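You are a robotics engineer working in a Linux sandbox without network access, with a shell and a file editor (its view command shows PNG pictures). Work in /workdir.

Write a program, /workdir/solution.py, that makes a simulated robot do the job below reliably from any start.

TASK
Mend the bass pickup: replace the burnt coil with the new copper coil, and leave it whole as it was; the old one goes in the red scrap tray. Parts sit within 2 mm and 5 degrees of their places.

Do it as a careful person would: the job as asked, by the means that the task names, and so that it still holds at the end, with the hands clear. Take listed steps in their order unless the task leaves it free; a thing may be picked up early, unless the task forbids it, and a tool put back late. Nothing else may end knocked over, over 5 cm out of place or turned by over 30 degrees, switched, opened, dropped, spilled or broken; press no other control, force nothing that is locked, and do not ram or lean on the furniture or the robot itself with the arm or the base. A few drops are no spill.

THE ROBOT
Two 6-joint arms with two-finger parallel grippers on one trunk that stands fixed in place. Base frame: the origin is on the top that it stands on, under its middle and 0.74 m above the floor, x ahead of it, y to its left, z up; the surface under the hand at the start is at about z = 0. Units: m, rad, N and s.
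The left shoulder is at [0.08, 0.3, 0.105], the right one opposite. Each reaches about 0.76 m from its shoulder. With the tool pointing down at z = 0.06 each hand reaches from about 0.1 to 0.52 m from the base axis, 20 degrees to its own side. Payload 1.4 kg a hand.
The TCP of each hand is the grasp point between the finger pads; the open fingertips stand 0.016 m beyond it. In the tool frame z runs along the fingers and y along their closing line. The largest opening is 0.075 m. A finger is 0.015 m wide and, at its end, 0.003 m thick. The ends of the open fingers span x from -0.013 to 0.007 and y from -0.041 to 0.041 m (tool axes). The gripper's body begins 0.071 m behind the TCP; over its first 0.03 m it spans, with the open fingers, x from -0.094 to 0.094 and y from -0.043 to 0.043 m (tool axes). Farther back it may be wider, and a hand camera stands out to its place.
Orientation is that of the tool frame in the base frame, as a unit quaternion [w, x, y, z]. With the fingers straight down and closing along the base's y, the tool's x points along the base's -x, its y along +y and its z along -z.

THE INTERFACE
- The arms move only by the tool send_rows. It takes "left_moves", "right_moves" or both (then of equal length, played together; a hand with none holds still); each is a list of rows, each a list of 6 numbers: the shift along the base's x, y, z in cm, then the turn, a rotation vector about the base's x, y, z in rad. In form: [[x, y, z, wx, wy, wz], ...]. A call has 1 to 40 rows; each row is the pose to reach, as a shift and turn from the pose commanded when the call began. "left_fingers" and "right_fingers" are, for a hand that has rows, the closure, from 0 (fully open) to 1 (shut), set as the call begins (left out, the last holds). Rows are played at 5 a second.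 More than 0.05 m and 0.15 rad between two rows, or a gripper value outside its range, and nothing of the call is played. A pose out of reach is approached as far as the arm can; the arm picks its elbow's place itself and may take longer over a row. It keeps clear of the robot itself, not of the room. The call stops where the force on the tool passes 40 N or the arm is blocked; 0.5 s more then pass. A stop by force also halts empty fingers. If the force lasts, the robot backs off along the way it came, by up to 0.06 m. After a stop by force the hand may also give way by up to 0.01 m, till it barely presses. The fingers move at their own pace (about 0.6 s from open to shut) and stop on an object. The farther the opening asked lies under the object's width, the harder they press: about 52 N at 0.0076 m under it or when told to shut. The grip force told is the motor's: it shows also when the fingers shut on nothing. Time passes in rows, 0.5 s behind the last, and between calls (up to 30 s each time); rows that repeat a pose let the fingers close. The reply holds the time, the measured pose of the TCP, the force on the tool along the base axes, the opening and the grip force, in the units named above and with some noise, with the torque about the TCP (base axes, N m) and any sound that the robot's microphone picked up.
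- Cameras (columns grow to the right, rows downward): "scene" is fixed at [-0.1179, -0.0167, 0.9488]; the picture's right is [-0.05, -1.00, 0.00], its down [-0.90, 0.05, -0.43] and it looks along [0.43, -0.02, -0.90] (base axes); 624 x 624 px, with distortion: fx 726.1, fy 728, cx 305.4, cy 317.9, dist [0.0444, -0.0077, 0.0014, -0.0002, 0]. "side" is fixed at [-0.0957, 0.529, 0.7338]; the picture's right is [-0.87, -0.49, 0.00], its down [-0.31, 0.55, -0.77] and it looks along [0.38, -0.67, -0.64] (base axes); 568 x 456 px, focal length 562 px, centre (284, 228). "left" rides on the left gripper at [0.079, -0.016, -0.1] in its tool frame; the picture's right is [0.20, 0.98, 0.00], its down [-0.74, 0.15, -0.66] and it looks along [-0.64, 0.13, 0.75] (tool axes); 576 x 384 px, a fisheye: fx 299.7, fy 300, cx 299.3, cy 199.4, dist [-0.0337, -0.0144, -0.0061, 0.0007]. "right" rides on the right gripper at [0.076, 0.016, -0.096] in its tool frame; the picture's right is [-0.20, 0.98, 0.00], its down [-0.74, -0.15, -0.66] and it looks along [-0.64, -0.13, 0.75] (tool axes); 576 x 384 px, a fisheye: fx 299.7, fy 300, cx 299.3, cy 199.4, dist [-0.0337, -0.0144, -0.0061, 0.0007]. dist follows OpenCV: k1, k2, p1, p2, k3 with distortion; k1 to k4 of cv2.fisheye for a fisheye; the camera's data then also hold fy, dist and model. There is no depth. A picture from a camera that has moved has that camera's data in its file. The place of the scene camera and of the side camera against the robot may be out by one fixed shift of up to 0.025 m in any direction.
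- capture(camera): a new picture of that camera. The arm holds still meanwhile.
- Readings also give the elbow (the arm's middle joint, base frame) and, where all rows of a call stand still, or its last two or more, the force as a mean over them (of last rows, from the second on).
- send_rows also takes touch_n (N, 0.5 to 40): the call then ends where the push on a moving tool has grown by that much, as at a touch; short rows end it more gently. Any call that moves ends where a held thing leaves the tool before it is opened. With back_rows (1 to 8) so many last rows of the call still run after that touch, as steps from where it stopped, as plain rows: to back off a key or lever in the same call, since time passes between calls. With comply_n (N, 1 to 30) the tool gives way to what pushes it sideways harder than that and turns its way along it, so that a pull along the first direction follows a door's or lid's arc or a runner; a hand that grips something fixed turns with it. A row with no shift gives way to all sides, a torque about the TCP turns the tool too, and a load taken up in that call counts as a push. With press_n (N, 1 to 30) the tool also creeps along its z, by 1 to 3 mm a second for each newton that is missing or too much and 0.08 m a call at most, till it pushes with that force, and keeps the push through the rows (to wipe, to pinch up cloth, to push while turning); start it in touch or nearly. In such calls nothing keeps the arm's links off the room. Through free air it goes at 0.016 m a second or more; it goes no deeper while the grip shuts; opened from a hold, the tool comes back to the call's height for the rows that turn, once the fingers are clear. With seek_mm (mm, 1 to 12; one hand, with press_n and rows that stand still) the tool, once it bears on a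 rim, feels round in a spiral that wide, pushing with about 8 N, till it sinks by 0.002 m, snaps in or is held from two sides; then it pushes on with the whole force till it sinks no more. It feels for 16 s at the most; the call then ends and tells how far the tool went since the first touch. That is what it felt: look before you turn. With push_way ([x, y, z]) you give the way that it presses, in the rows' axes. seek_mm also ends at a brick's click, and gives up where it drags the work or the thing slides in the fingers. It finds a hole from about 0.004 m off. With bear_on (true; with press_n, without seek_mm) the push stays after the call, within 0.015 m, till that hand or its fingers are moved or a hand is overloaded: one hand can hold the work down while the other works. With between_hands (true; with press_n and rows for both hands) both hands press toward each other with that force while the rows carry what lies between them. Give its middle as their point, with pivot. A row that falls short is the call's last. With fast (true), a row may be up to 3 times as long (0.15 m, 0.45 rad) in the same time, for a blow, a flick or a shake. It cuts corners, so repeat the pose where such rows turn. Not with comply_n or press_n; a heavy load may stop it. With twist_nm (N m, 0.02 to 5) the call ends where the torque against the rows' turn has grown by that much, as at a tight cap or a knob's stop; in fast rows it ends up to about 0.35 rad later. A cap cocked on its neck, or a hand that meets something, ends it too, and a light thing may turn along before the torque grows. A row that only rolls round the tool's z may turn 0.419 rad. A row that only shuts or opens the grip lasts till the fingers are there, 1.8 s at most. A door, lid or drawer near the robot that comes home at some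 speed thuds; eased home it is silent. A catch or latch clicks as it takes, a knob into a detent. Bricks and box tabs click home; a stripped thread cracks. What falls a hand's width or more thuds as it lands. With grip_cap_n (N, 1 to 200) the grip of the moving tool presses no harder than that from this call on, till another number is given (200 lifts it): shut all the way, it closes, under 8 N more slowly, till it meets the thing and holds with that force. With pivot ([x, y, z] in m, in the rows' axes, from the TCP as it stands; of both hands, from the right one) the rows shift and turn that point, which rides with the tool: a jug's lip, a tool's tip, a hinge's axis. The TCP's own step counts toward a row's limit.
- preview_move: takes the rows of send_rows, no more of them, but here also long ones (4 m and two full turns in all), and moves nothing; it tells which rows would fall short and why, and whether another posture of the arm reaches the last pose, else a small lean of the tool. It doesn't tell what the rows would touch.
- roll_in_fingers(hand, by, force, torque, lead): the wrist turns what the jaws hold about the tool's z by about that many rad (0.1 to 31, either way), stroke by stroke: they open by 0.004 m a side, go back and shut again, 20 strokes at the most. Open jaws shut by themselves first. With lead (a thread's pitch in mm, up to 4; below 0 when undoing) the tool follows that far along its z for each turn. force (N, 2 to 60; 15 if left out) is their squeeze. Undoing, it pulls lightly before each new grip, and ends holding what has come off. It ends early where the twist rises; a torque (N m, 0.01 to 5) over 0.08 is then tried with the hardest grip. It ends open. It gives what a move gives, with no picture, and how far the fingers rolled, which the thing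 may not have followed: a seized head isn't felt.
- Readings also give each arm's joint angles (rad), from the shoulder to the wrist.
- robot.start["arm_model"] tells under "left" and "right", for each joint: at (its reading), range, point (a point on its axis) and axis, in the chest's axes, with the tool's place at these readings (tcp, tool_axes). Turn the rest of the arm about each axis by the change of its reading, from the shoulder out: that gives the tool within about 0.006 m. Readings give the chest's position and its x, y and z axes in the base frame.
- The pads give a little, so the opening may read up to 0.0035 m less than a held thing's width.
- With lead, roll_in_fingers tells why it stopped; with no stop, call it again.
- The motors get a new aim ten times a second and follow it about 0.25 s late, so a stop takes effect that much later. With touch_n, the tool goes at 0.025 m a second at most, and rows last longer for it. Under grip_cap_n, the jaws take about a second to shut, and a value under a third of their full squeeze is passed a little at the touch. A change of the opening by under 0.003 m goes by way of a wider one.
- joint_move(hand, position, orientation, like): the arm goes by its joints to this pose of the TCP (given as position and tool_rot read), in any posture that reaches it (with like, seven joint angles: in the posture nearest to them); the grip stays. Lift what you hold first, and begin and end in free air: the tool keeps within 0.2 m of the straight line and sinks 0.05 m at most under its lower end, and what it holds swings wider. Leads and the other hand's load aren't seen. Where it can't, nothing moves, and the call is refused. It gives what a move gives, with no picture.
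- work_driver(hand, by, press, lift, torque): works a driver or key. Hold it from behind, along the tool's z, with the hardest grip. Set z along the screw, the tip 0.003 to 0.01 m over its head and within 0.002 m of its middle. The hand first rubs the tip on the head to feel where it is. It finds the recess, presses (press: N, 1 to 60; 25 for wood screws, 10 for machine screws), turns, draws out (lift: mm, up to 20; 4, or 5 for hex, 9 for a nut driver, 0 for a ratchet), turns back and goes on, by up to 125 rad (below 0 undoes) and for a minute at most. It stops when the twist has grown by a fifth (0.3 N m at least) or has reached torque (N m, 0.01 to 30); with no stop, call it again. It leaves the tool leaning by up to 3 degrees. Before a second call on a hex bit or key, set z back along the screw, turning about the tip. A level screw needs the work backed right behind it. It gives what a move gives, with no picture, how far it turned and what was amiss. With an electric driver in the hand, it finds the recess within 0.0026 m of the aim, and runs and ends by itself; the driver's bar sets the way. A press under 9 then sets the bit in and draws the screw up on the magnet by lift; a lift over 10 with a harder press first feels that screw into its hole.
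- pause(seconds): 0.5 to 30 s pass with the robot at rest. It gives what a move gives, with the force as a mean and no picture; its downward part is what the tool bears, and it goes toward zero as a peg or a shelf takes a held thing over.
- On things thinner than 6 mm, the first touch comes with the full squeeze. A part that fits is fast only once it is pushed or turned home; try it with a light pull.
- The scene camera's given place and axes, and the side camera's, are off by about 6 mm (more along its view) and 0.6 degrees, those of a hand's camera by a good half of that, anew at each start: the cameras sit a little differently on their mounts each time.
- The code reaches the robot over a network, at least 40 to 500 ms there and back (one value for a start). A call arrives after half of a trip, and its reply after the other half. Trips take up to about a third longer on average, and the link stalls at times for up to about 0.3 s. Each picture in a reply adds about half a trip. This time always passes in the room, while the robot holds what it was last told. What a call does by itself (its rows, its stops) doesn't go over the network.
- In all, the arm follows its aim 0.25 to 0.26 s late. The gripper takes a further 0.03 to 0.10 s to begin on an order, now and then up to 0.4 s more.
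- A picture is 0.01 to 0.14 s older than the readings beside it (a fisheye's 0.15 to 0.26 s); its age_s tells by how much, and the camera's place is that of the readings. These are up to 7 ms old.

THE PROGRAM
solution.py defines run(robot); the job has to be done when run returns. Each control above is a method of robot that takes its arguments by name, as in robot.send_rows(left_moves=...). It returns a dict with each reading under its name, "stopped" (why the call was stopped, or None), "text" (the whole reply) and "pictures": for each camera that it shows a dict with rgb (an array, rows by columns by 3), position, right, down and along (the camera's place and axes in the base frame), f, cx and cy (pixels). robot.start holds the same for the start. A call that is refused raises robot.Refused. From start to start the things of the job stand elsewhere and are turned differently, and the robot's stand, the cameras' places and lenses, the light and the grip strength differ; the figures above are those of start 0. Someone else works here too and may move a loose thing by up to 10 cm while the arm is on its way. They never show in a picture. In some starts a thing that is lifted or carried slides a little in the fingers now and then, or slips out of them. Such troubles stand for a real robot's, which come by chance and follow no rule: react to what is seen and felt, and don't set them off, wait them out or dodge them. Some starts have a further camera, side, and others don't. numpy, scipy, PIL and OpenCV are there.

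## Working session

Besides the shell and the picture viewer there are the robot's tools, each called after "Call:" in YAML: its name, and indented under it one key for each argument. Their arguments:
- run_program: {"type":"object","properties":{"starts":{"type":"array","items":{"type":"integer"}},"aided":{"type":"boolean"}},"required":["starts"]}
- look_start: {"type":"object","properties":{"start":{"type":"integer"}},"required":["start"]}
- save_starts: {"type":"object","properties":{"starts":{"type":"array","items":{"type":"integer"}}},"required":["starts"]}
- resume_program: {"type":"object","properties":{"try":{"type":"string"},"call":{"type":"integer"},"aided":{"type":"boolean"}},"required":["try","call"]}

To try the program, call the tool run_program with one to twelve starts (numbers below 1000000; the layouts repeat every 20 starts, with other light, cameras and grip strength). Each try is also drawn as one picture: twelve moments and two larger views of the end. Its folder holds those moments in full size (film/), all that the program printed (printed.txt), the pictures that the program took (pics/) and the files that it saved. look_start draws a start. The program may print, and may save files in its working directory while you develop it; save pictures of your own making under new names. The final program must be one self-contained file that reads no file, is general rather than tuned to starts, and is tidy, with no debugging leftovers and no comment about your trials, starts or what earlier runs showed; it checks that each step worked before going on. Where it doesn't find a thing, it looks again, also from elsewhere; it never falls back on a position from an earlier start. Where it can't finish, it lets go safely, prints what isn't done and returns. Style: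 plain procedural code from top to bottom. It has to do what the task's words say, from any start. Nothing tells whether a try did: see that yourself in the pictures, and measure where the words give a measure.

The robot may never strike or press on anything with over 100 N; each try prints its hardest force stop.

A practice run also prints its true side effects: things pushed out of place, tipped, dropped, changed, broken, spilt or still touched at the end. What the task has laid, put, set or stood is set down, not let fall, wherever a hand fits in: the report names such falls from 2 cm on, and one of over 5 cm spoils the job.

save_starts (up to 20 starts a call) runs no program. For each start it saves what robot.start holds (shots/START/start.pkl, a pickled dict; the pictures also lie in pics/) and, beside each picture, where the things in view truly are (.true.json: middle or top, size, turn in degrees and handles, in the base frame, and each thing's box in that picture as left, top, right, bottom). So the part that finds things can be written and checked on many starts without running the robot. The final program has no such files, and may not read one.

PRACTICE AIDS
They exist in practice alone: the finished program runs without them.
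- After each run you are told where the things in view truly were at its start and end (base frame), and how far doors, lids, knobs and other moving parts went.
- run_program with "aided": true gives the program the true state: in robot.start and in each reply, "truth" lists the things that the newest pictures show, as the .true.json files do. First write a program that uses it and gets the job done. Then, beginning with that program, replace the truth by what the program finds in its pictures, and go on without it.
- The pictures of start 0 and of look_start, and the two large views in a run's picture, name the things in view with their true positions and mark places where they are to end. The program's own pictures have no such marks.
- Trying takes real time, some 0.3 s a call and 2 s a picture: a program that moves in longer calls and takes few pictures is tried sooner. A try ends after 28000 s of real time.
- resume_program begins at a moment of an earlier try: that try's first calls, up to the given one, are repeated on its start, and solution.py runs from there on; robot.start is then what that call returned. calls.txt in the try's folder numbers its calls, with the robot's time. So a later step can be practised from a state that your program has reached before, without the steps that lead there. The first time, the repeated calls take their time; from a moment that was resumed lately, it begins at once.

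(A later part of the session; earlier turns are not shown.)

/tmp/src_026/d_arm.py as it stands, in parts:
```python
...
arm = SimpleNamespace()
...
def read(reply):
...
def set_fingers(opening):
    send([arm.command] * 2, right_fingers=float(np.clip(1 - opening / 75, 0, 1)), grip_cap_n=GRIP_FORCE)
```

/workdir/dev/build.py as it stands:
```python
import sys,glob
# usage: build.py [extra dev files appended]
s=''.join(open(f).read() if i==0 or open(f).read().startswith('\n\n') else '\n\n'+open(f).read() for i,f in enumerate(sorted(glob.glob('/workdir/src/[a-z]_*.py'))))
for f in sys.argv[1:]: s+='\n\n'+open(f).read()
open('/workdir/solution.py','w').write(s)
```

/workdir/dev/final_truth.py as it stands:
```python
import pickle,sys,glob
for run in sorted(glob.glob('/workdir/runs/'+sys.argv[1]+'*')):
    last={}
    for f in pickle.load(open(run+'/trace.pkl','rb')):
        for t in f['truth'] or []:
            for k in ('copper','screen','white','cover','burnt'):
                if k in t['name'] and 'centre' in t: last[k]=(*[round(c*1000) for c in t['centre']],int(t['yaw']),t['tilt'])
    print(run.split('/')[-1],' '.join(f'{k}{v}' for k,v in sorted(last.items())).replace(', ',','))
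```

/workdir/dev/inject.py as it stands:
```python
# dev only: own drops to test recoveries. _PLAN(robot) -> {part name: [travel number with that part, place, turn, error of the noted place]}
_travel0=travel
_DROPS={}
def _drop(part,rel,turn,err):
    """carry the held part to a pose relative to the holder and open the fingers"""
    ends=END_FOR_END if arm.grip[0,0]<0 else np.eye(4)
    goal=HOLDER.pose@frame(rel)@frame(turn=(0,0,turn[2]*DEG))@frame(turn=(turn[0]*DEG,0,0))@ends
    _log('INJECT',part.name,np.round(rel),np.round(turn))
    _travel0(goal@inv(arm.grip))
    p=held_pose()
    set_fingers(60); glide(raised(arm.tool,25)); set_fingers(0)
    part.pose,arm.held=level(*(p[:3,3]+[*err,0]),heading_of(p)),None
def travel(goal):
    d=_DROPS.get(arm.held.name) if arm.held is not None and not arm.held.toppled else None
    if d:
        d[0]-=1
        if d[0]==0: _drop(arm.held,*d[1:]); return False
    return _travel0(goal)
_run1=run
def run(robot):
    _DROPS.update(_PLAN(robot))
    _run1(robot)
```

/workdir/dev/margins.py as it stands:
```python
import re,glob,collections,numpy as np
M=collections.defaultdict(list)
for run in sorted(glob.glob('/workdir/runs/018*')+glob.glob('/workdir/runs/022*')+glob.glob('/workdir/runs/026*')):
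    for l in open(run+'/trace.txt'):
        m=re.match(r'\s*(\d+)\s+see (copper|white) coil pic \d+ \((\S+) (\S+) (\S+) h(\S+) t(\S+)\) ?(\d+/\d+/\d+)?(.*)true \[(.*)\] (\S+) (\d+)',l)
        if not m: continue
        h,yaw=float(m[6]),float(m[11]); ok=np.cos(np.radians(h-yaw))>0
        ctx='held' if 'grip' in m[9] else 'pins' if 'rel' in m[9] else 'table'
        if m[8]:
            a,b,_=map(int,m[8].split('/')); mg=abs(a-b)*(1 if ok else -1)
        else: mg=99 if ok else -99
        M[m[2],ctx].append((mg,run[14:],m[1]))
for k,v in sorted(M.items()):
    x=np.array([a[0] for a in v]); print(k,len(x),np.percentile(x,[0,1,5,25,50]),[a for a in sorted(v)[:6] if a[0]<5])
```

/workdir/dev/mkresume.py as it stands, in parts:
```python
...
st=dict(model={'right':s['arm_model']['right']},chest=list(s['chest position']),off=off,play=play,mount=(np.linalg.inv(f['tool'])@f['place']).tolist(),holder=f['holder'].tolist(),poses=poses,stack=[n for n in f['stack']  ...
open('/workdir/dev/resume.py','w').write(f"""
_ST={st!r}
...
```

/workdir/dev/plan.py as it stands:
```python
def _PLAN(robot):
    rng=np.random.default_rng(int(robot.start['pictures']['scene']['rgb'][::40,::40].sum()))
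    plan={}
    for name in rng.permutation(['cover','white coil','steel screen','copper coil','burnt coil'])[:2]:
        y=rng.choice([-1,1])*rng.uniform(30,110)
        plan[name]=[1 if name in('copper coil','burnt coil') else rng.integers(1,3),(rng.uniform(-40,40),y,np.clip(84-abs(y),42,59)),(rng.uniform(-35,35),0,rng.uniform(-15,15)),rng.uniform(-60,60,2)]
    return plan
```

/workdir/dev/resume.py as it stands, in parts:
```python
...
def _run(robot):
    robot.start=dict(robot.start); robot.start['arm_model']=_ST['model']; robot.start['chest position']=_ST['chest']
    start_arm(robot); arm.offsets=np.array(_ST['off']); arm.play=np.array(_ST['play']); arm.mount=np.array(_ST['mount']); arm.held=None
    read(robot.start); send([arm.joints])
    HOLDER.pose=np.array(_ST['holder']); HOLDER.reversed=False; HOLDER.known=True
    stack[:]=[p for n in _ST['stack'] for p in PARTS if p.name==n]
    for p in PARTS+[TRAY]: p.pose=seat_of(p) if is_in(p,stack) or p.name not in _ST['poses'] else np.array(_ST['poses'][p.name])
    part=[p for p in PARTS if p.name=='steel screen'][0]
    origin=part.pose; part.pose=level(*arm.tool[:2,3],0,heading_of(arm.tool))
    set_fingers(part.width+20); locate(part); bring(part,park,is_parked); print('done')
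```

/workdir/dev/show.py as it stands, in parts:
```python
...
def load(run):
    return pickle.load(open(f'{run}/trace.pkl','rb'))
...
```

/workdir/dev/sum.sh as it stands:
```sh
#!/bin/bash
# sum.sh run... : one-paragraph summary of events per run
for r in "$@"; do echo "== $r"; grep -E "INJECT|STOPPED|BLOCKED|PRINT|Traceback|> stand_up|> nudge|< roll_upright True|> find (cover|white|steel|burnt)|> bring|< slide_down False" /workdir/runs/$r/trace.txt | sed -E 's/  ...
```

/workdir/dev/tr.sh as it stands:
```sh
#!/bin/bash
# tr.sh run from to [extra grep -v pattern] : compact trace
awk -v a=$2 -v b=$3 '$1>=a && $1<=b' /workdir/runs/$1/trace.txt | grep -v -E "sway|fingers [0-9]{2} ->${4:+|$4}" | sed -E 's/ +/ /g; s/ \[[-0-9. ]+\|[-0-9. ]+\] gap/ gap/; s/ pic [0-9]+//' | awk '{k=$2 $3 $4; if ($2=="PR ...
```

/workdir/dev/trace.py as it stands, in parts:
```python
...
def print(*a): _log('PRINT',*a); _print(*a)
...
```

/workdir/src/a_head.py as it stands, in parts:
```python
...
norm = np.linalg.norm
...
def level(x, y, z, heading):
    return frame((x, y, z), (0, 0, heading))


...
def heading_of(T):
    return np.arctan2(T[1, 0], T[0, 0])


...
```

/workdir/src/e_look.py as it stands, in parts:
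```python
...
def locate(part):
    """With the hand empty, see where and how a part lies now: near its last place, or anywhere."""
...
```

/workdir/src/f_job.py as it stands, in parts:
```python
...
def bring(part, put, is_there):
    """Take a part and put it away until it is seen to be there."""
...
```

Call:
run_program:
  starts: [77,79,66]
  aided: true

```text
start 77: the program ran to its end; ended at 393 s after 210 calls; force stops 0; side effects: none; picture: runs/027_start77/film.png
truly, at the start (base frame, m): copper coil middle [0.204, 0.038, 0.006], turned -77.0 degrees; white taped coil middle [0.269, -0.115, 0.044], turned -90.0 degrees; blue pickup cover middle [0.269, -0.115, 0.039], turned -90.0 degrees; scrap top [0.284, -0.275, 0.004], turned 0.0 degrees; valve shield middle [0.379, 0.275, 0.03], turned -90.0 degrees; valve shield middle [0.439, 0.275, 0.03], turned -90.0 degrees; valve shield middle [0.379, 0.219, 0.03], turned -90.0 degrees; green pilot jewel middle [0.319, 0.275, 0.009], turned -90.0 degrees; valve shield middle [0.379, 0.163, 0.03], turned -90.0 degrees; red scrap tray middle [0.284, -0.275, 0.013], turned 0.0 degrees; pointer knob middle [0.259, 0.275, 0.008], turned -100.0 degrees; red fuse cap middle [0.319, 0.163, 0.01], turned -90.0 degrees; pointer knob middle [0.259, 0.219, 0.008], turned -145.0 degrees; red patch plug middle [0.31, -0.422, 0.007], turned -90.0 degrees; pointer knob middle [0.259, 0.163, 0.008], turned -60.0 degrees; pointer knob middle [0.199, 0.275, 0.008], turned -70.0 degrees
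truly, at the end (base frame, m): copper coil middle [0.269, -0.115, 0.031], turned -90.0 degrees; white taped coil middle [0.269, -0.115, 0.044], turned -90.0 degrees; blue pickup cover middle [0.269, -0.115, 0.039], turned -90.0 degrees; burnt coil middle [0.282, -0.276, 0.01], turned 180.0 degrees; scrap top [0.284, -0.275, 0.004], turned 0.0 degrees; valve shield middle [0.379, 0.275, 0.03], turned -90.0 degrees; valve shield middle [0.439, 0.275, 0.03], turned -90.0 degrees; valve shield middle [0.379, 0.219, 0.03], turned -90.0 degrees; green pilot jewel middle [0.319, 0.275, 0.009], turned -90.0 degrees; valve shield middle [0.379, 0.163, 0.03], turned -90.0 degrees; pointer knob middle [0.259, 0.275, 0.008], turned -100.0 degrees; red scrap tray middle [0.284, -0.275, 0.013], turned 0.0 degrees; red fuse cap middle [0.319, 0.163, 0.01], turned -90.0 degrees; pointer knob middle [0.259, 0.219, 0.008], turned -145.0 degrees; red patch plug middle [0.31, -0.422, 0.007], turned -90.0 degrees; pointer knob middle [0.259, 0.163, 0.008], turned -60.0 degrees
The pickup is mended and the burnt coil is in the scrap tray.

start 79: the program ran to its end; ended at 479 s after 214 calls; force stops 0; side effects: none; picture: runs/027_start79/film.png
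truly, at the start (base frame, m): copper coil middle [0.217, -0.125, 0.006], turned 109.0 degrees; white taped coil middle [0.319, -0.115, 0.044], turned -90.0 degrees; blue pickup cover middle [0.319, -0.115, 0.039], turned -90.0 degrees; scrap top [0.334, -0.275, 0.004], turned 0.0 degrees; valve shield middle [0.429, 0.219, 0.03], turned -90.0 degrees; valve shield middle [0.429, 0.275, 0.03], turned -90.0 degrees; valve shield middle [0.429, 0.163, 0.03], turned -90.0 degrees; red fuse cap middle [0.369, 0.163, 0.01], turned -90.0 degrees; green pilot jewel middle [0.369, 0.275, 0.009], turned -90.0 degrees; red scrap tray middle [0.334, -0.275, 0.013], turned 0.0 degrees; pointer knob middle [0.309, 0.219, 0.008], turned -145.0 degrees; valve shield middle [0.489, 0.275, 0.03], turned -90.0 degrees; pointer knob middle [0.309, 0.275, 0.008], turned -100.0 degrees; pointer knob middle [0.309, 0.163, 0.008], turned -60.0 degrees; red patch plug middle [0.36, -0.422, 0.007], turned -90.0 degrees; pointer knob middle [0.249, 0.219, 0.008], turned -125.0 degrees
truly, at the end (base frame, m): copper coil middle [0.319, -0.115, 0.03], turned -90.0 degrees; white taped coil middle [0.319, -0.115, 0.044], turned -90.0 degrees; blue pickup cover middle [0.319, -0.115, 0.039], turned -90.0 degrees; burnt coil middle [0.331, -0.275, 0.01], turned 179.0 degrees; scrap top [0.334, -0.275, 0.004], turned 0.0 degrees; valve shield middle [0.429, 0.219, 0.03], turned -90.0 degrees; valve shield middle [0.429, 0.275, 0.03], turned -90.0 degrees; valve shield middle [0.429, 0.163, 0.03], turned -90.0 degrees; red fuse cap middle [0.369, 0.163, 0.01], turned -90.0 degrees; green pilot jewel middle [0.369, 0.275, 0.009], turned -90.0 degrees; pointer knob middle [0.309, 0.219, 0.008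], turned -145.0 degrees; valve shield middle [0.489, 0.275, 0.03], turned -90.0 degrees; pointer knob middle [0.309, 0.275, 0.008], turned -100.0 degrees; pointer knob middle [0.309, 0.163, 0.008], turned -60.0 degrees; red scrap tray middle [0.334, -0.275, 0.013], turned 0.0 degrees; pointer knob middle [0.249, 0.219, 0.008], turned -125.0 degrees
The copper coil is not in the fingers.
The pickup is mended and the burnt coil is in the scrap tray.

start 66: the program ran to its end; ended at 349 s after 192 calls; force stops 0; side effects: none; picture: runs/027_start66/film.png
truly, at the start (base frame, m): copper coil middle [0.211, -0.08, 0.006], turned 156.0 degrees; white taped coil middle [0.319, -0.165, 0.044], turned -90.0 degrees; blue pickup cover middle [0.319, -0.165, 0.039], turned -90.0 degrees; scrap top [0.334, -0.325, 0.004], turned 0.0 degrees; valve shield middle [0.429, 0.225, 0.03], turned -90.0 degrees; valve shield middle [0.429, 0.169, 0.03], turned -90.0 degrees; green pilot jewel middle [0.369, 0.225, 0.009], turned -90.0 degrees; red scrap tray middle [0.334, -0.325, 0.013], turned 0.0 degrees; valve shield middle [0.489, 0.225, 0.03], turned -90.0 degrees; pointer knob middle [0.309, 0.225, 0.008], turned -100.0 degrees; valve shield middle [0.429, 0.113, 0.03], turned -90.0 degrees; pointer knob middle [0.309, 0.169, 0.008], turned -145.0 degrees; red fuse cap middle [0.369, 0.113, 0.01], turned -90.0 degrees; pointer knob middle [0.309, 0.113, 0.008], turned -60.0 degrees; pointer knob middle [0.249, 0.225, 0.008], turned -70.0 degrees; pointer knob middle [0.249, 0.169, 0.008], turned -125.0 degrees
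truly, at the end (base frame, m): copper coil middle [0.319, -0.165, 0.031], turned -90.0 degrees; white taped coil middle [0.319, -0.165, 0.044], turned -90.0 degrees; blue pickup cover middle [0.319, -0.165, 0.039], turned -90.0 degrees; burnt coil middle [0.331, -0.326, 0.01], turned 180.0 degrees; scrap top [0.334, -0.325, 0.004], turned 0.0 degrees; valve shield middle [0.429, 0.225, 0.03], turned -90.0 degrees; valve shield middle [0.429, 0.169, 0.03], turned -90.0 degrees; green pilot jewel middle [0.369, 0.225, 0.009], turned -90.0 degrees; valve shield middle [0.489, 0.225, 0.03], turned -90.0 degrees; pointer knob middle [0.309, 0.225, 0.008], turned -100.0 degrees; valve shield middle [0.429, 0.113, 0.03], turned -90.0 degrees; red scrap tray middle [0.334, -0.325, 0.013], turned 0.0 degrees; pointer knob middle [0.309, 0.169, 0.008], turned -145.0 degrees; red fuse cap middle [0.369, 0.113, 0.01], turned -90.0 degrees; pointer knob middle [0.309, 0.113, 0.008], turned -60.0 degrees; pointer knob middle [0.249, 0.225, 0.008], turned -70.0 degrees
The pickup is mended and the burnt coil is in the scrap tray.
```

```bash
cd /workdir; python3 dev/final_truth.py 027; dev/sum.sh $(ls runs | grep ^027); W=170 dev/tr.sh 027_start77 100 145 | grep -n -A22 "bring steel screen fit" | cut -c1-170; W=170 dev/tr.sh 027_start79 84 135 | grep -B6 -A22 "STOPPED"
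```

```text
027_start66 burnt(331,-326,10,180,0) copper(319,-165,31,-90,0) cover(319,-165,39,-90,0) screen(319,-165,40,-90,0) white(319,-165,44,-90,0)
027_start77 burnt(282,-276,10,180,0) copper(269,-115,31,-90,0) cover(269,-115,39,-90,0) screen(269,-115,40,-90,0) white(269,-115,44,-90,0)
027_start79 burnt(331,-275,10,179,0) copper(319,-115,30,-90,0) cover(319,-115,39,-90,0) screen(319,-115,40,-90,0) white(319,-115,44,-90,0)
== 027_start66
23 cover park | 38 white park | 53 screen park | 70 burnt scrap | 87 copper fit | 108 screen fit | 137 white fit | 165 cover fit | 187 burnt scrap | 190 PRINT The pickup is mended and the b | 
== 027_start77
23 cover park | 38 white park | 53 screen park | 68 burnt scrap | 85 copper fit | 112 screen fit | 141 white fit | 170 cover fit | 205 burnt scrap | 208 PRINT The pickup is mended and the b | 
== 027_start79
21 cover park | 36 white park | 51 screen park | 66 burnt scrap | 83 copper fit | 93 STOPPED the held thing left the tool; | 93 PRINT The copper is not in the finger | 126 screen fit | 153 white fit | 188 cover fit | 209 burnt scrap | 212 PRINT The pickup is mended and the b | 
15:112 > bring steel screen fit is_fitted
16-112 > take steel screen
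17-114 move (157.3 -40.1 95.0 h-90.5 t0.0) gap 41.1 t 198
18-115 see steel screen (156.6 -14.6 -0.1 h-90.7 t0.2) 71/100 true [154, -11, 4] -90.0 0
19-115 see white coil (168.8 -118.3 -1.7 h-90.4 t0.3) 75/57/100 true [167, -115, 7] -90.0 0
20-115 > choose_grip steel screen
21-116 < choose_grip (array([[ -0.01, 1. , 0. , 156.64]
22-117 move (156.6 -14.6 42.9 h-90.7 t0.0) gap 41.1 t 201
23-118 see steel screen (157.1 -12.9 -0.8 h-90.3 t0.7) 80/99 true [154, -11, 4] -90.0 0
24-119 move (157.1 -13.0 28.2 h-90.3 t0.0) gap 41.1 t 202
25-120 move (157.1 -13.0 17.5 h-90.3 t0.0) gap 41.1 t 204
26-122 fingers 0 -> 20.7
27-123 move (157.1 -13.0 57.7 h-90.3 t0.0) gap 20.7 t 212
28-124 see steel screen (158.2 -13.3 37.9 h-90.7 t0.8) grip[0.62 0.10 -18.70 | 0.2 0.9 -0.4] true [155, -10, 42] -91.0 0
29-124 > fit view
30-125 move (272.5 -121.3 76.2 h-90.1 t0.9) gap 20.7 t 215
31-125 > line_up 55.0
32-126 see holder (274.3 -121.1 0.4 h-90.4 t0.2) 98/100 
33-126 see steel screen (273.3 -122.8 58.4 h-90.6 t0.3) rel[1.53 -0.79 58.06 | 0.1 -0.3 -0.2] grip[1.10 -0.02 -18.13 | 0.2 0.5 -0.5] true [268, -117, 63] -90.0 1
34-130 see holder (273.4 -121.4 -0.2 h-90.5 t0.2) 97/99 
35-130 see steel screen (274.2 -120.8 55.5 h-90.2 t0.5) rel[-0.74 0.91 55.62 | 0.3 0.2 0.3] grip[1.08 -0.04 -18.27 | 0.4 0.5 -0.3] true [270, -115, 60] -90.0 0
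36-134 see holder (273.2 -121.3 0.1 h-90.5 t0.2) 97/99 
37-134 see steel screen (273.1 -121.4 54.7 h-90.6 t0.5) rel[-0.01 0.12 54.59 | -0.1 0.4 -0.1] grip[0.94 0.01 -18.43 | 0.2 0.9 -0.2] true [269, -116, 60] -90.0 1
 87 < choose_grip (array([[ -0.33, -0.95, 0. , 244
 88 move (244.9 -121.6 45.6 h109.1 t0.0) gap 41.0 t 180
 89 see copper coil (244.4 -119.3 -0.0 h109.1 t0.2) 72/58/100 true [217, -125, 6] 109.0 0
 90 move (244.4 -119.3 33.0 h109.1 t0.0) gap 41.0 t 182
 91 move (244.4 -119.3 19.3 h109.1 t0.0) gap 41.0 t 184
 92 fingers 0 -> 20.1
 93 STOPPED stopped in row 8 (right hand): the held thing left the tool; the commanded pose is now the measured one
 93 move (244.4 -119.3 56.5 h109.1 t0.0) gap 0.0 t 189
 93 PRINT The copper coil is not in the fingers.
 94 > locate copper coil
 95 see copper coil None 10/9/28 true [223, -121, 6] 113.0 0
 95 see copper coil* None 10/19 true [223, -121, 6] 113.0 0
 96 move (256.1 -141.5 95.0 h-71.0 t0.0) gap 41.0 t 199
 97 see copper coil None 27/24/51 true [223, -121, 6] 113.0 0
 97 see copper coil* None 28/50 true [223, -121, 6] 113.0 0
 97 see copper coil (250.5 -117.7 -0.6 h113.5 t0.1) 69/54/100 38/40/84 43/43/78 true [223, -121, 6] 113.0 0
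 97 see copper coil* (254.9 -120.6 0.2 h113.6 t0.0) 48/97 38/89 42/76 true [223, -121, 6] 113.0 0
 97 > take copper coil
 99 move (260.5 -140.6 95.0 h-66.5 t0.0) gap 41.0 t 204
100 see copper coil (251.0 -117.3 -1.5 h113.1 t0.3) 71/59/100 true [223, -121, 6] 113.0 0
100 see steel screen (169.6 -67.0 -0.4 h-90.5 t0.2) 69/100 true [141, -72, 4] -90.0 0
100 see white coil (230.0 -21.9 -0.4 h-90.1 t0.2) 77/61/100 true [201, -25, 7] -90.0 0
100 see cover (425.9 -146.2 -1.0 h-90.2 t0.4) 78/100 true [397, -149, 14] -90.0 0
100 > choose_grip copper coil
101 < choose_grip (array([[ -0.39, -0.92, 0. , 251
102 move (251.0 -117.3 45.5 h113.1 t0.0) gap 41.0 t 214
103 see copper coil (249.2 -115.0 -0.8 h113.6 t0.2) 72/57/100 true [223, -121, 6] 113.0 0
104 move (249.2 -115.0 32.2 h113.6 t0.0) gap 41.0 t 216
105 move (249.2 -115.0 18.5 h113.6 t0.0) gap 41.0 t 217
```

Call:
save_starts:
  starts: [77]

```text
shots/77: start.pkl, pics/000_scene.true.json, pics/000_right.true.json, pics/000_left.true.json, pics/000_side.true.json
```

```bash
cd /workdir && sed -n 125,130p runs/026_start77/calls.txt | cut -c1-150; python3 dev/mkresume.py 026_start77 127 "steel screen" "fit,is_fitted" && python3 - <<'EOF'
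s=open('/workdir/dev/resume.py').read()
s=s.replace("origin=part.pose; part.pose=level(*arm.tool[:2,3],0,heading_of(arm.tool))\n    set_fingers(part.width+20); locate(part); bring(","set_fingers(part.width+20); bring(")
open('/workdir/dev/resume.py','w').write(s); print(s[-400:])
EOF
python3 dev/build.py dev/trace.py dev/resume.py
```

```text
125 234.0 s capture
126 234.2 s preview_move
127 237.0 s send_rows
128 237.1 s capture
129 237.6 s capture
130 240.4 s send_rows
ER.pose=np.array(_ST['holder']); HOLDER.reversed=False; HOLDER.known=True
    stack[:]=[p for n in _ST['stack'] for p in PARTS if p.name==n]
    for p in PARTS+[TRAY]: p.pose=seat_of(p) if is_in(p,stack) or p.name not in _ST['poses'] else np.array(_ST['poses'][p.name])
    part=[p for p in PARTS if p.name=='steel screen'][0]
    set_fingers(part.width+20); bring(part,fit,is_fitted); print('done')
```

Call:
resume_program:
  try: "026_start77"
  call: 127
  aided: true

```text
start 77: the program ran to its end; ended at 305 s after 40 calls; force stops 0; side effects: none; picture: runs/029_start77/film.png
truly, at the start (base frame, m): copper coil middle [0.204, 0.038, 0.006], turned -77.0 degrees; white taped coil middle [0.269, -0.115, 0.044], turned -90.0 degrees; blue pickup cover middle [0.269, -0.115, 0.039], turned -90.0 degrees; scrap top [0.284, -0.275, 0.004], turned 0.0 degrees; valve shield middle [0.379, 0.275, 0.03], turned -90.0 degrees; valve shield middle [0.439, 0.275, 0.03], turned -90.0 degrees; valve shield middle [0.379, 0.219, 0.03], turned -90.0 degrees; green pilot jewel middle [0.319, 0.275, 0.009], turned -90.0 degrees; valve shield middle [0.379, 0.163, 0.03], turned -90.0 degrees; red scrap tray middle [0.284, -0.275, 0.013], turned 0.0 degrees; pointer knob middle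 [0.259, 0.275, 0.008], turned -100.0 degrees; red fuse cap middle [0.319, 0.163, 0.01], turned -90.0 degrees; pointer knob middle [0.259, 0.219, 0.008], turned -145.0 degrees; red patch plug middle [0.31, -0.422, 0.007], turned -90.0 degrees; pointer knob middle [0.259, 0.163, 0.008], turned -60.0 degrees; pointer knob middle [0.199, 0.275, 0.008], turned -70.0 degrees
truly, at the end (base frame, m): copper coil middle [0.269, -0.115, 0.031], turned -90.0 degrees; steel screen middle [0.269, -0.115, 0.04], turned -90.0 degrees; white taped coil middle [0.369, -0.112, 0.007], turned -90.0 degrees; blue pickup cover middle [0.169, -0.115, 0.014], turned -90.0 degrees; burnt coil middle [0.283, -0.276, 0.01], turned 180.0 degrees; scrap top [0.284, -0.275, 0.004], turned 0.0 degrees; valve shield middle [0.379, 0.275, 0.03], turned -90.0 degrees; valve shield middle [0.439, 0.275, 0.03], turned -90.0 degrees; valve shield middle [0.379, 0.219, 0.03], turned -90.0 degrees; green pilot jewel middle [0.319, 0.275, 0.009], turned -90.0 degrees; valve shield middle [0.379, 0.163, 0.03], turned -90.0 degrees; pointer knob middle [0.259, 0.275, 0.008], turned -100.0 degrees; red scrap tray middle [0.284, -0.275, 0.013], turned 0.0 degrees; red fuse cap middle [0.319, 0.163, 0.01], turned -90.0 degrees; pointer knob middle [0.259, 0.219, 0.008], turned -145.0 degrees; pointer knob middle [0.259, 0.163, 0.008], turned -60.0 degrees
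done
```

```bash
cd /workdir && W=170 dev/tr.sh 029_start77 0 20; python3 dev/mkresume.py 026_start77 127 "steel screen" "park,is_parked" && python3 dev/build.py dev/trace.py dev/resume.py
```

```text
 2 > bring steel screen fit is_fitted
 2 > take steel screen
 4 move (434.0 -141.4 95.0 h-90.8 t0.0) gap 41.1 t 242
 5 see steel screen None 3/32 true [399, -55, 4] -91.0 0
 5 see steel screen None 24/98 10/100 9/100 true [399, -55, 4] -91.0 0
 5 see white coil (374.6 -120.4 -0.6 h-91.2 t0.4) 74/55/100 true [369, -112, 7] -90.0 0
 5 > choose_grip steel screen
 6 < choose_grip (array([[ -0.01, 1. , -0.01, 434
 7 move (434.4 -116.4 41.2 h-90.8 t0.0) gap 41.1 t 246
 8 see steel screen None 0/55 true [399, -55, 4] -91.0 0
 8 see steel screen None 12/100 9/100 9/100 true [399, -55, 4] -91.0 0
 8 > find steel screen
 9 see steel screen (399.6 -60.6 2.2 h88.2 t0.1) 70/99 57/100 44/89 true [399, -55, 4] -91.0 0
 10 move (398.8 -85.6 115.0 h-91.8 t0.0) gap 41.1 t 252
 11 see steel screen (403.5 -61.1 0.6 h88.1 t0.2) 75/100 45/90 38/84 true [399, -55, 4] -91.0 0
 11 < find True
 11 > locate steel screen
 12 see steel screen (403.7 -61.1 0.5 h88.1 t0.3) 77/100 true [399, -55, 4] -91.0 0
 12 see steel screen* (405.6 -59.9 0.7 h88.2 t0.2) 35/84 true [399, -55, 4] -91.0 0
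 12 > take steel screen
 14 move (402.8 -86.1 95.0 h-91.9 t0.0) gap 41.1 t 256
 15 see steel screen (405.3 -63.1 -0.1 h88.1 t0.4) 71/100 true [399, -55, 4] -91.0 0
 15 see white coil (375.1 -120.3 -0.1 h-91.0 t0.4) 72/61/100 true [369, -112, 7] -90.0 0
 15 > choose_grip steel screen
 16 < choose_grip (array([[ -0.03, 1. , -0.01, 405.25]
 17 move (405.2 -63.1 42.9 h-91.9 t0.0) gap 41.1 t 259
 18 see steel screen (403.9 -59.9 0.3 h88.4 t0.7) 85/100 true [399, -55, 4] -91.0 0
 19 move (403.9 -59.9 29.3 h-91.6 t0.0) gap 41.1 t 260
 20 move (403.9 -59.9 18.6 h-91.6 t0.0) gap 41.1 t 261
```

Call:
resume_program:
  try: "026_start77"
  call: 127
  aided: true

```text
start 77: the program ran to its end; ended at 253 s after 8 calls; force stops 0; side effects: none; picture: runs/030_start77/film.png
truly, at the start (base frame, m): copper coil middle [0.204, 0.038, 0.006], turned -77.0 degrees; white taped coil middle [0.269, -0.115, 0.044], turned -90.0 degrees; blue pickup cover middle [0.269, -0.115, 0.039], turned -90.0 degrees; scrap top [0.284, -0.275, 0.004], turned 0.0 degrees; valve shield middle [0.379, 0.275, 0.03], turned -90.0 degrees; valve shield middle [0.439, 0.275, 0.03], turned -90.0 degrees; valve shield middle [0.379, 0.219, 0.03], turned -90.0 degrees; green pilot jewel middle [0.319, 0.275, 0.009], turned -90.0 degrees; valve shield middle [0.379, 0.163, 0.03], turned -90.0 degrees; red scrap tray middle [0.284, -0.275, 0.013], turned 0.0 degrees; pointer knob middle [0.259, 0.275, 0.008], turned -100.0 degrees; red fuse cap middle [0.319, 0.163, 0.01], turned -90.0 degrees; pointer knob middle [0.259, 0.219, 0.008], turned -145.0 degrees; red patch plug middle [0.31, -0.422, 0.007], turned -90.0 degrees; pointer knob middle [0.259, 0.163, 0.008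], turned -60.0 degrees; pointer knob middle [0.199, 0.275, 0.008], turned -70.0 degrees
truly, at the end (base frame, m): copper coil middle [0.269, -0.115, 0.031], turned -90.0 degrees; steel screen middle [0.399, -0.055, 0.004], turned -91.0 degrees; white taped coil middle [0.369, -0.112, 0.007], turned -90.0 degrees; blue pickup cover middle [0.169, -0.115, 0.014], turned -90.0 degrees; burnt coil middle [0.283, -0.276, 0.01], turned 180.0 degrees; scrap top [0.284, -0.275, 0.004], turned 0.0 degrees; valve shield middle [0.379, 0.275, 0.03], turned -90.0 degrees; valve shield middle [0.439, 0.275, 0.03], turned -90.0 degrees; valve shield middle [0.379, 0.219, 0.03], turned -90.0 degrees; green pilot jewel middle [0.319, 0.275, 0.009], turned -90.0 degrees; valve shield middle [0.379, 0.163, 0.03], turned -90.0 degrees; pickup leaflet middle [0.564, -0.131, 0.133], turned -87.0 degrees; pointer knob middle [0.259, 0.275, 0.008], turned -100.0 degrees; red fuse cap middle [0.319, 0.163, 0.01], turned -90.0 degrees; pointer knob middle [0.259, 0.219, 0.008], turned -145.0 degrees; pointer knob middle [0.259, 0.163, 0.008], turned -60.0 degrees
done
```

```bash
cd /workdir && W=170 dev/tr.sh 030_start77 0 20; python3 - <<'EOF'
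import json,glob,pickle
d=json.load(open('shots/77/pics/000_side.true.json')); L=d if isinstance(d,list) else d.get('things',d)
print([t for t in L if 'leaflet' in t['name']])
F=pickle.load(open('runs/026_start77/trace.pkl','rb'))
seen=set()
for f in F:
    for t in f['truth'] or []:
        if 'pickup leaflet' in t['name'] and f['pic'][0] not in seen: seen.add(f['pic'][0]); print(f['pic'],t['centre'],t['yaw'],t['size'],f['tool'][:3,3].round())
EOF
```

```text
 2 > locate steel screen
 3 see steel screen None 0/47 true [399, -55, 4] -91.0 0
 3 see steel screen* None 4/44 true [399, -55, 4] -91.0 0
 4 move (433.3 -140.5 95.0 h-90.9 t0.0) gap 41.1 t 242
 5 see steel screen None 3/33 true [399, -55, 4] -91.0 0
 5 see steel screen* None 6/24 true [399, -55, 4] -91.0 0
 5 see steel screen None 22/98 9/100 6/100 true [399, -55, 4] -91.0 0
 5 see steel screen* (465.4 -4.2 -0.7 h92.3 t0.2) 83/100 75/100 76/94 true [399, -55, 4] -91.0 0
 5 see steel screen None true [399, -55, 4] -91.0 0
 5 see steel screen* (471.5 -161.3 -10.6 h89.7 t11.0) 83/100 83/100 92/89 true [399, -55, 4] -91.0 0
 6 move (414.8 -99.1 95.0 h139.1 t0.0) gap 41.1 t 251
 7 see steel screen None 2/37 true [399, -55, 4] -91.0 0
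 7 see steel screen* None 1/43 true [399, -55, 4] -91.0 0
 7 see steel screen (404.6 -61.3 0.1 h87.7 t0.2) 78/99 48/88 12/96 true [399, -55, 4] -91.0 0
 7 see steel screen* (465.9 -160.2 0.3 h91.5 t0.1) 50/100 47/98 45/100 true [399, -55, 4] -91.0 0
 7 > bring steel screen park is_parked
 7 > locate steel screen
 8 see steel screen (404.5 -61.2 0.1 h87.8 t0.5) 79/99 true [399, -55, 4] -91.0 0
 8 see steel screen* (405.1 -61.4 0.0 h89.7 t0.2) 37/94 true [399, -55, 4] -91.0 0
 8 PRINT done
 8 offsets [ 0. -5.88 10.43 -21.85 30.83 -49.67] play [ 9.62 18.16 15.26 11.35 12.93 12.69] mount [ 79.56 17.67 -97.88]
[]
(13, 'right') [0.564, -0.131, 0.133] -87.0 [0.42, 0.193, 0.265] [ 343. -120.  121.]
(48, 'right') [0.564, -0.131, 0.133] -87.0 [0.42, 0.193, 0.265] [ 373. -121.   37.]
(53, 'right') [0.564, -0.131, 0.133] -87.0 [0.42, 0.193, 0.265] [ 372. -120.   42.]
(63, 'right') [0.564, -0.131, 0.133] -87.0 [0.42, 0.193, 0.265] [ 433. -117.   33.]
(68, 'right') [0.564, -0.131, 0.133] -87.0 [0.42, 0.193, 0.265] [ 433. -115.   39.]
(125, 'right') [0.564, -0.131, 0.133] -87.0 [0.42, 0.193, 0.265] [ 432. -142.   99.]
(128, 'right') [0.564, -0.131, 0.133] -87.0 [0.42, 0.193, 0.265] [ 433. -116.   43.]
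(129, 'right') [0.564, -0.131, 0.133] -87.0 [0.42, 0.193, 0.265] [ 433. -116.   43.]
(131, 'right') [0.564, -0.131, 0.133] -87.0 [0.42, 0.193, 0.265] [ 434. -141.   92.]
(134, 'right') [0.564, -0.131, 0.133] -87.0 [0.42, 0.193, 0.265] [ 465. -175.   97.]
(141, 'right') [0.61, -0.149, 0.137] -90.0 [0.42, 0.193, 0.265] [ 531. -161.   95.]
(143, 'right') [0.622, -0.151, 0.144] -90.0 [0.42, 0.193, 0.265] [ 548. -198.  101.]
(148, 'right') [0.616, -0.151, 0.141] -90.0 [0.42, 0.193, 0.265] [ 546. -201.   95.]
(149, 'right') [0.616, -0.151, 0.141] -90.0 [0.42, 0.193, 0.265] [ 546. -201.   95.]
(151, 'right') [0.622, -0.151, 0.144] -90.0 [0.42, 0.193, 0.265] [ 548. -205.  100.]
(153, 'right') [0.624, -0.151, 0.146] -90.0 [0.42, 0.193, 0.265] [ 542. -272.  104.]
(156, 'right') [0.624, -0.152, 0.145] -90.0 [0.42, 0.193, 0.265] [ 552. -159.  111.]
(157, 'scene') [0.624, -0.152, 0.145] -90.0 [0.42, 0.193, 0.265] [ 552. -159.  111.]
(160, 'right') [0.604, -0.15, 0.133] -90.0 [0.42, 0.193, 0.265] [389. -92. 102.]
(163, 'right') [0.604, -0.15, 0.133] -90.0 [0.42, 0.193, 0.265] [411. -94.  82.]
(166, 'right') [0.604, -0.15, 0.133] -90.0 [0.42, 0.193, 0.265] [406. -63.  37.]
(173, 'right') [0.604, -0.15, 0.133] -90.0 [0.42, 0.193, 0.265] [402. -60.  50.]
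```

```bash
cd /workdir && cat > dev/nudged.py <<'EOF'
import glob,pickle,sys,numpy as np
PART=('cover','white','screen','copper','burnt')
for run in sorted(sum([glob.glob(f'/workdir/runs/{a}*') for a in sys.argv[1:]],[])):
    try: F=pickle.load(open(run+'/trace.pkl','rb'))
    except Exception: continue
    first={};mv={};leaf=None;near=[]
    for f in F:
        for t in f['truth'] or []:
            if 'centre' not in t or any(k in t['name'] for k in PART): continue
            c=np.array(t['centre'])*1000
            if 'pickup leaflet' in t['name'] and leaf is None: leaf=t
            L=first.setdefault(t['name'],[])
            d=min([np.linalg.norm(c-x) for x in L],default=99)
            if d>30 and (not L or not any(k in t['name'] for k in ('leaflet','tray'))): L.append(c)
            elif d>1.5: mv[t['name']]=max(mv.get(t['name'],0),round(d))
    if leaf:
        a=np.radians(leaf['yaw']+90);n=np.array([np.cos(a),np.sin(a)]);c=np.array(leaf['centre'][:2])*1000
        ds={}
        for f in F:
            for t in f['truth'] or []:
                k=[k for k in PART if k in t['name']]
                if k and 'centre' in t and t['centre'][2]<0.02: ds[k[0]]=min(ds.get(k[0],999),round((c-np.array(t['centre'][:2])*1000)@n-96.5))
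        near={k:v for k,v in ds.items() if v<75}
    print(run[14:],mv,near)
EOF
python3 dev/nudged.py 018 022 026 027
```

```text
018_start20 {} {}
018_start22 {} {}
018_start23 {} {'white': 35}
018_start30 {} []
018_start35 {} {}
018_start44 {} {}
018_start48 {} {'white': 36}
018_start51 {} {}
018_start54 {} {'white': 65, 'screen': 64}
018_start58 {} {'cover': 74}
022_start32 {} {}
022_start60 {} {}
022_start61 {} {}
022_start62 {} {}
022_start63 {} {'white': 56}
022_start64 {} {}
022_start65 {} {'cover': 68}
022_start66 {} {}
022_start67 {} {'white': 60}
022_start71 {} {}
022_start72 {} {}
022_start74 {} {'white': 58}
026_start56 {} {'screen': 50}
026_start57 {} {}
026_start59 {} []
026_start68 {} {'copper': 40, 'white': 36}
026_start69 {} {'cover': 63, 'screen': 72}
026_start70 {} {}
026_start73 {} {'cover': 68, 'screen': 72}
026_start75 {} {}
026_start76 {} {'screen': 36}
026_start77 {'pickup leaflet': 65} {'screen': 37}
026_start78 {} {}
026_start79 {} []
027_start66 {} {}
027_start77 {} {}
027_start79 {} []
```

```bash
cd /workdir && python3 dev/build.py dev/trace.py dev/inject.py dev/plan.py
```

```text
(no output)
```

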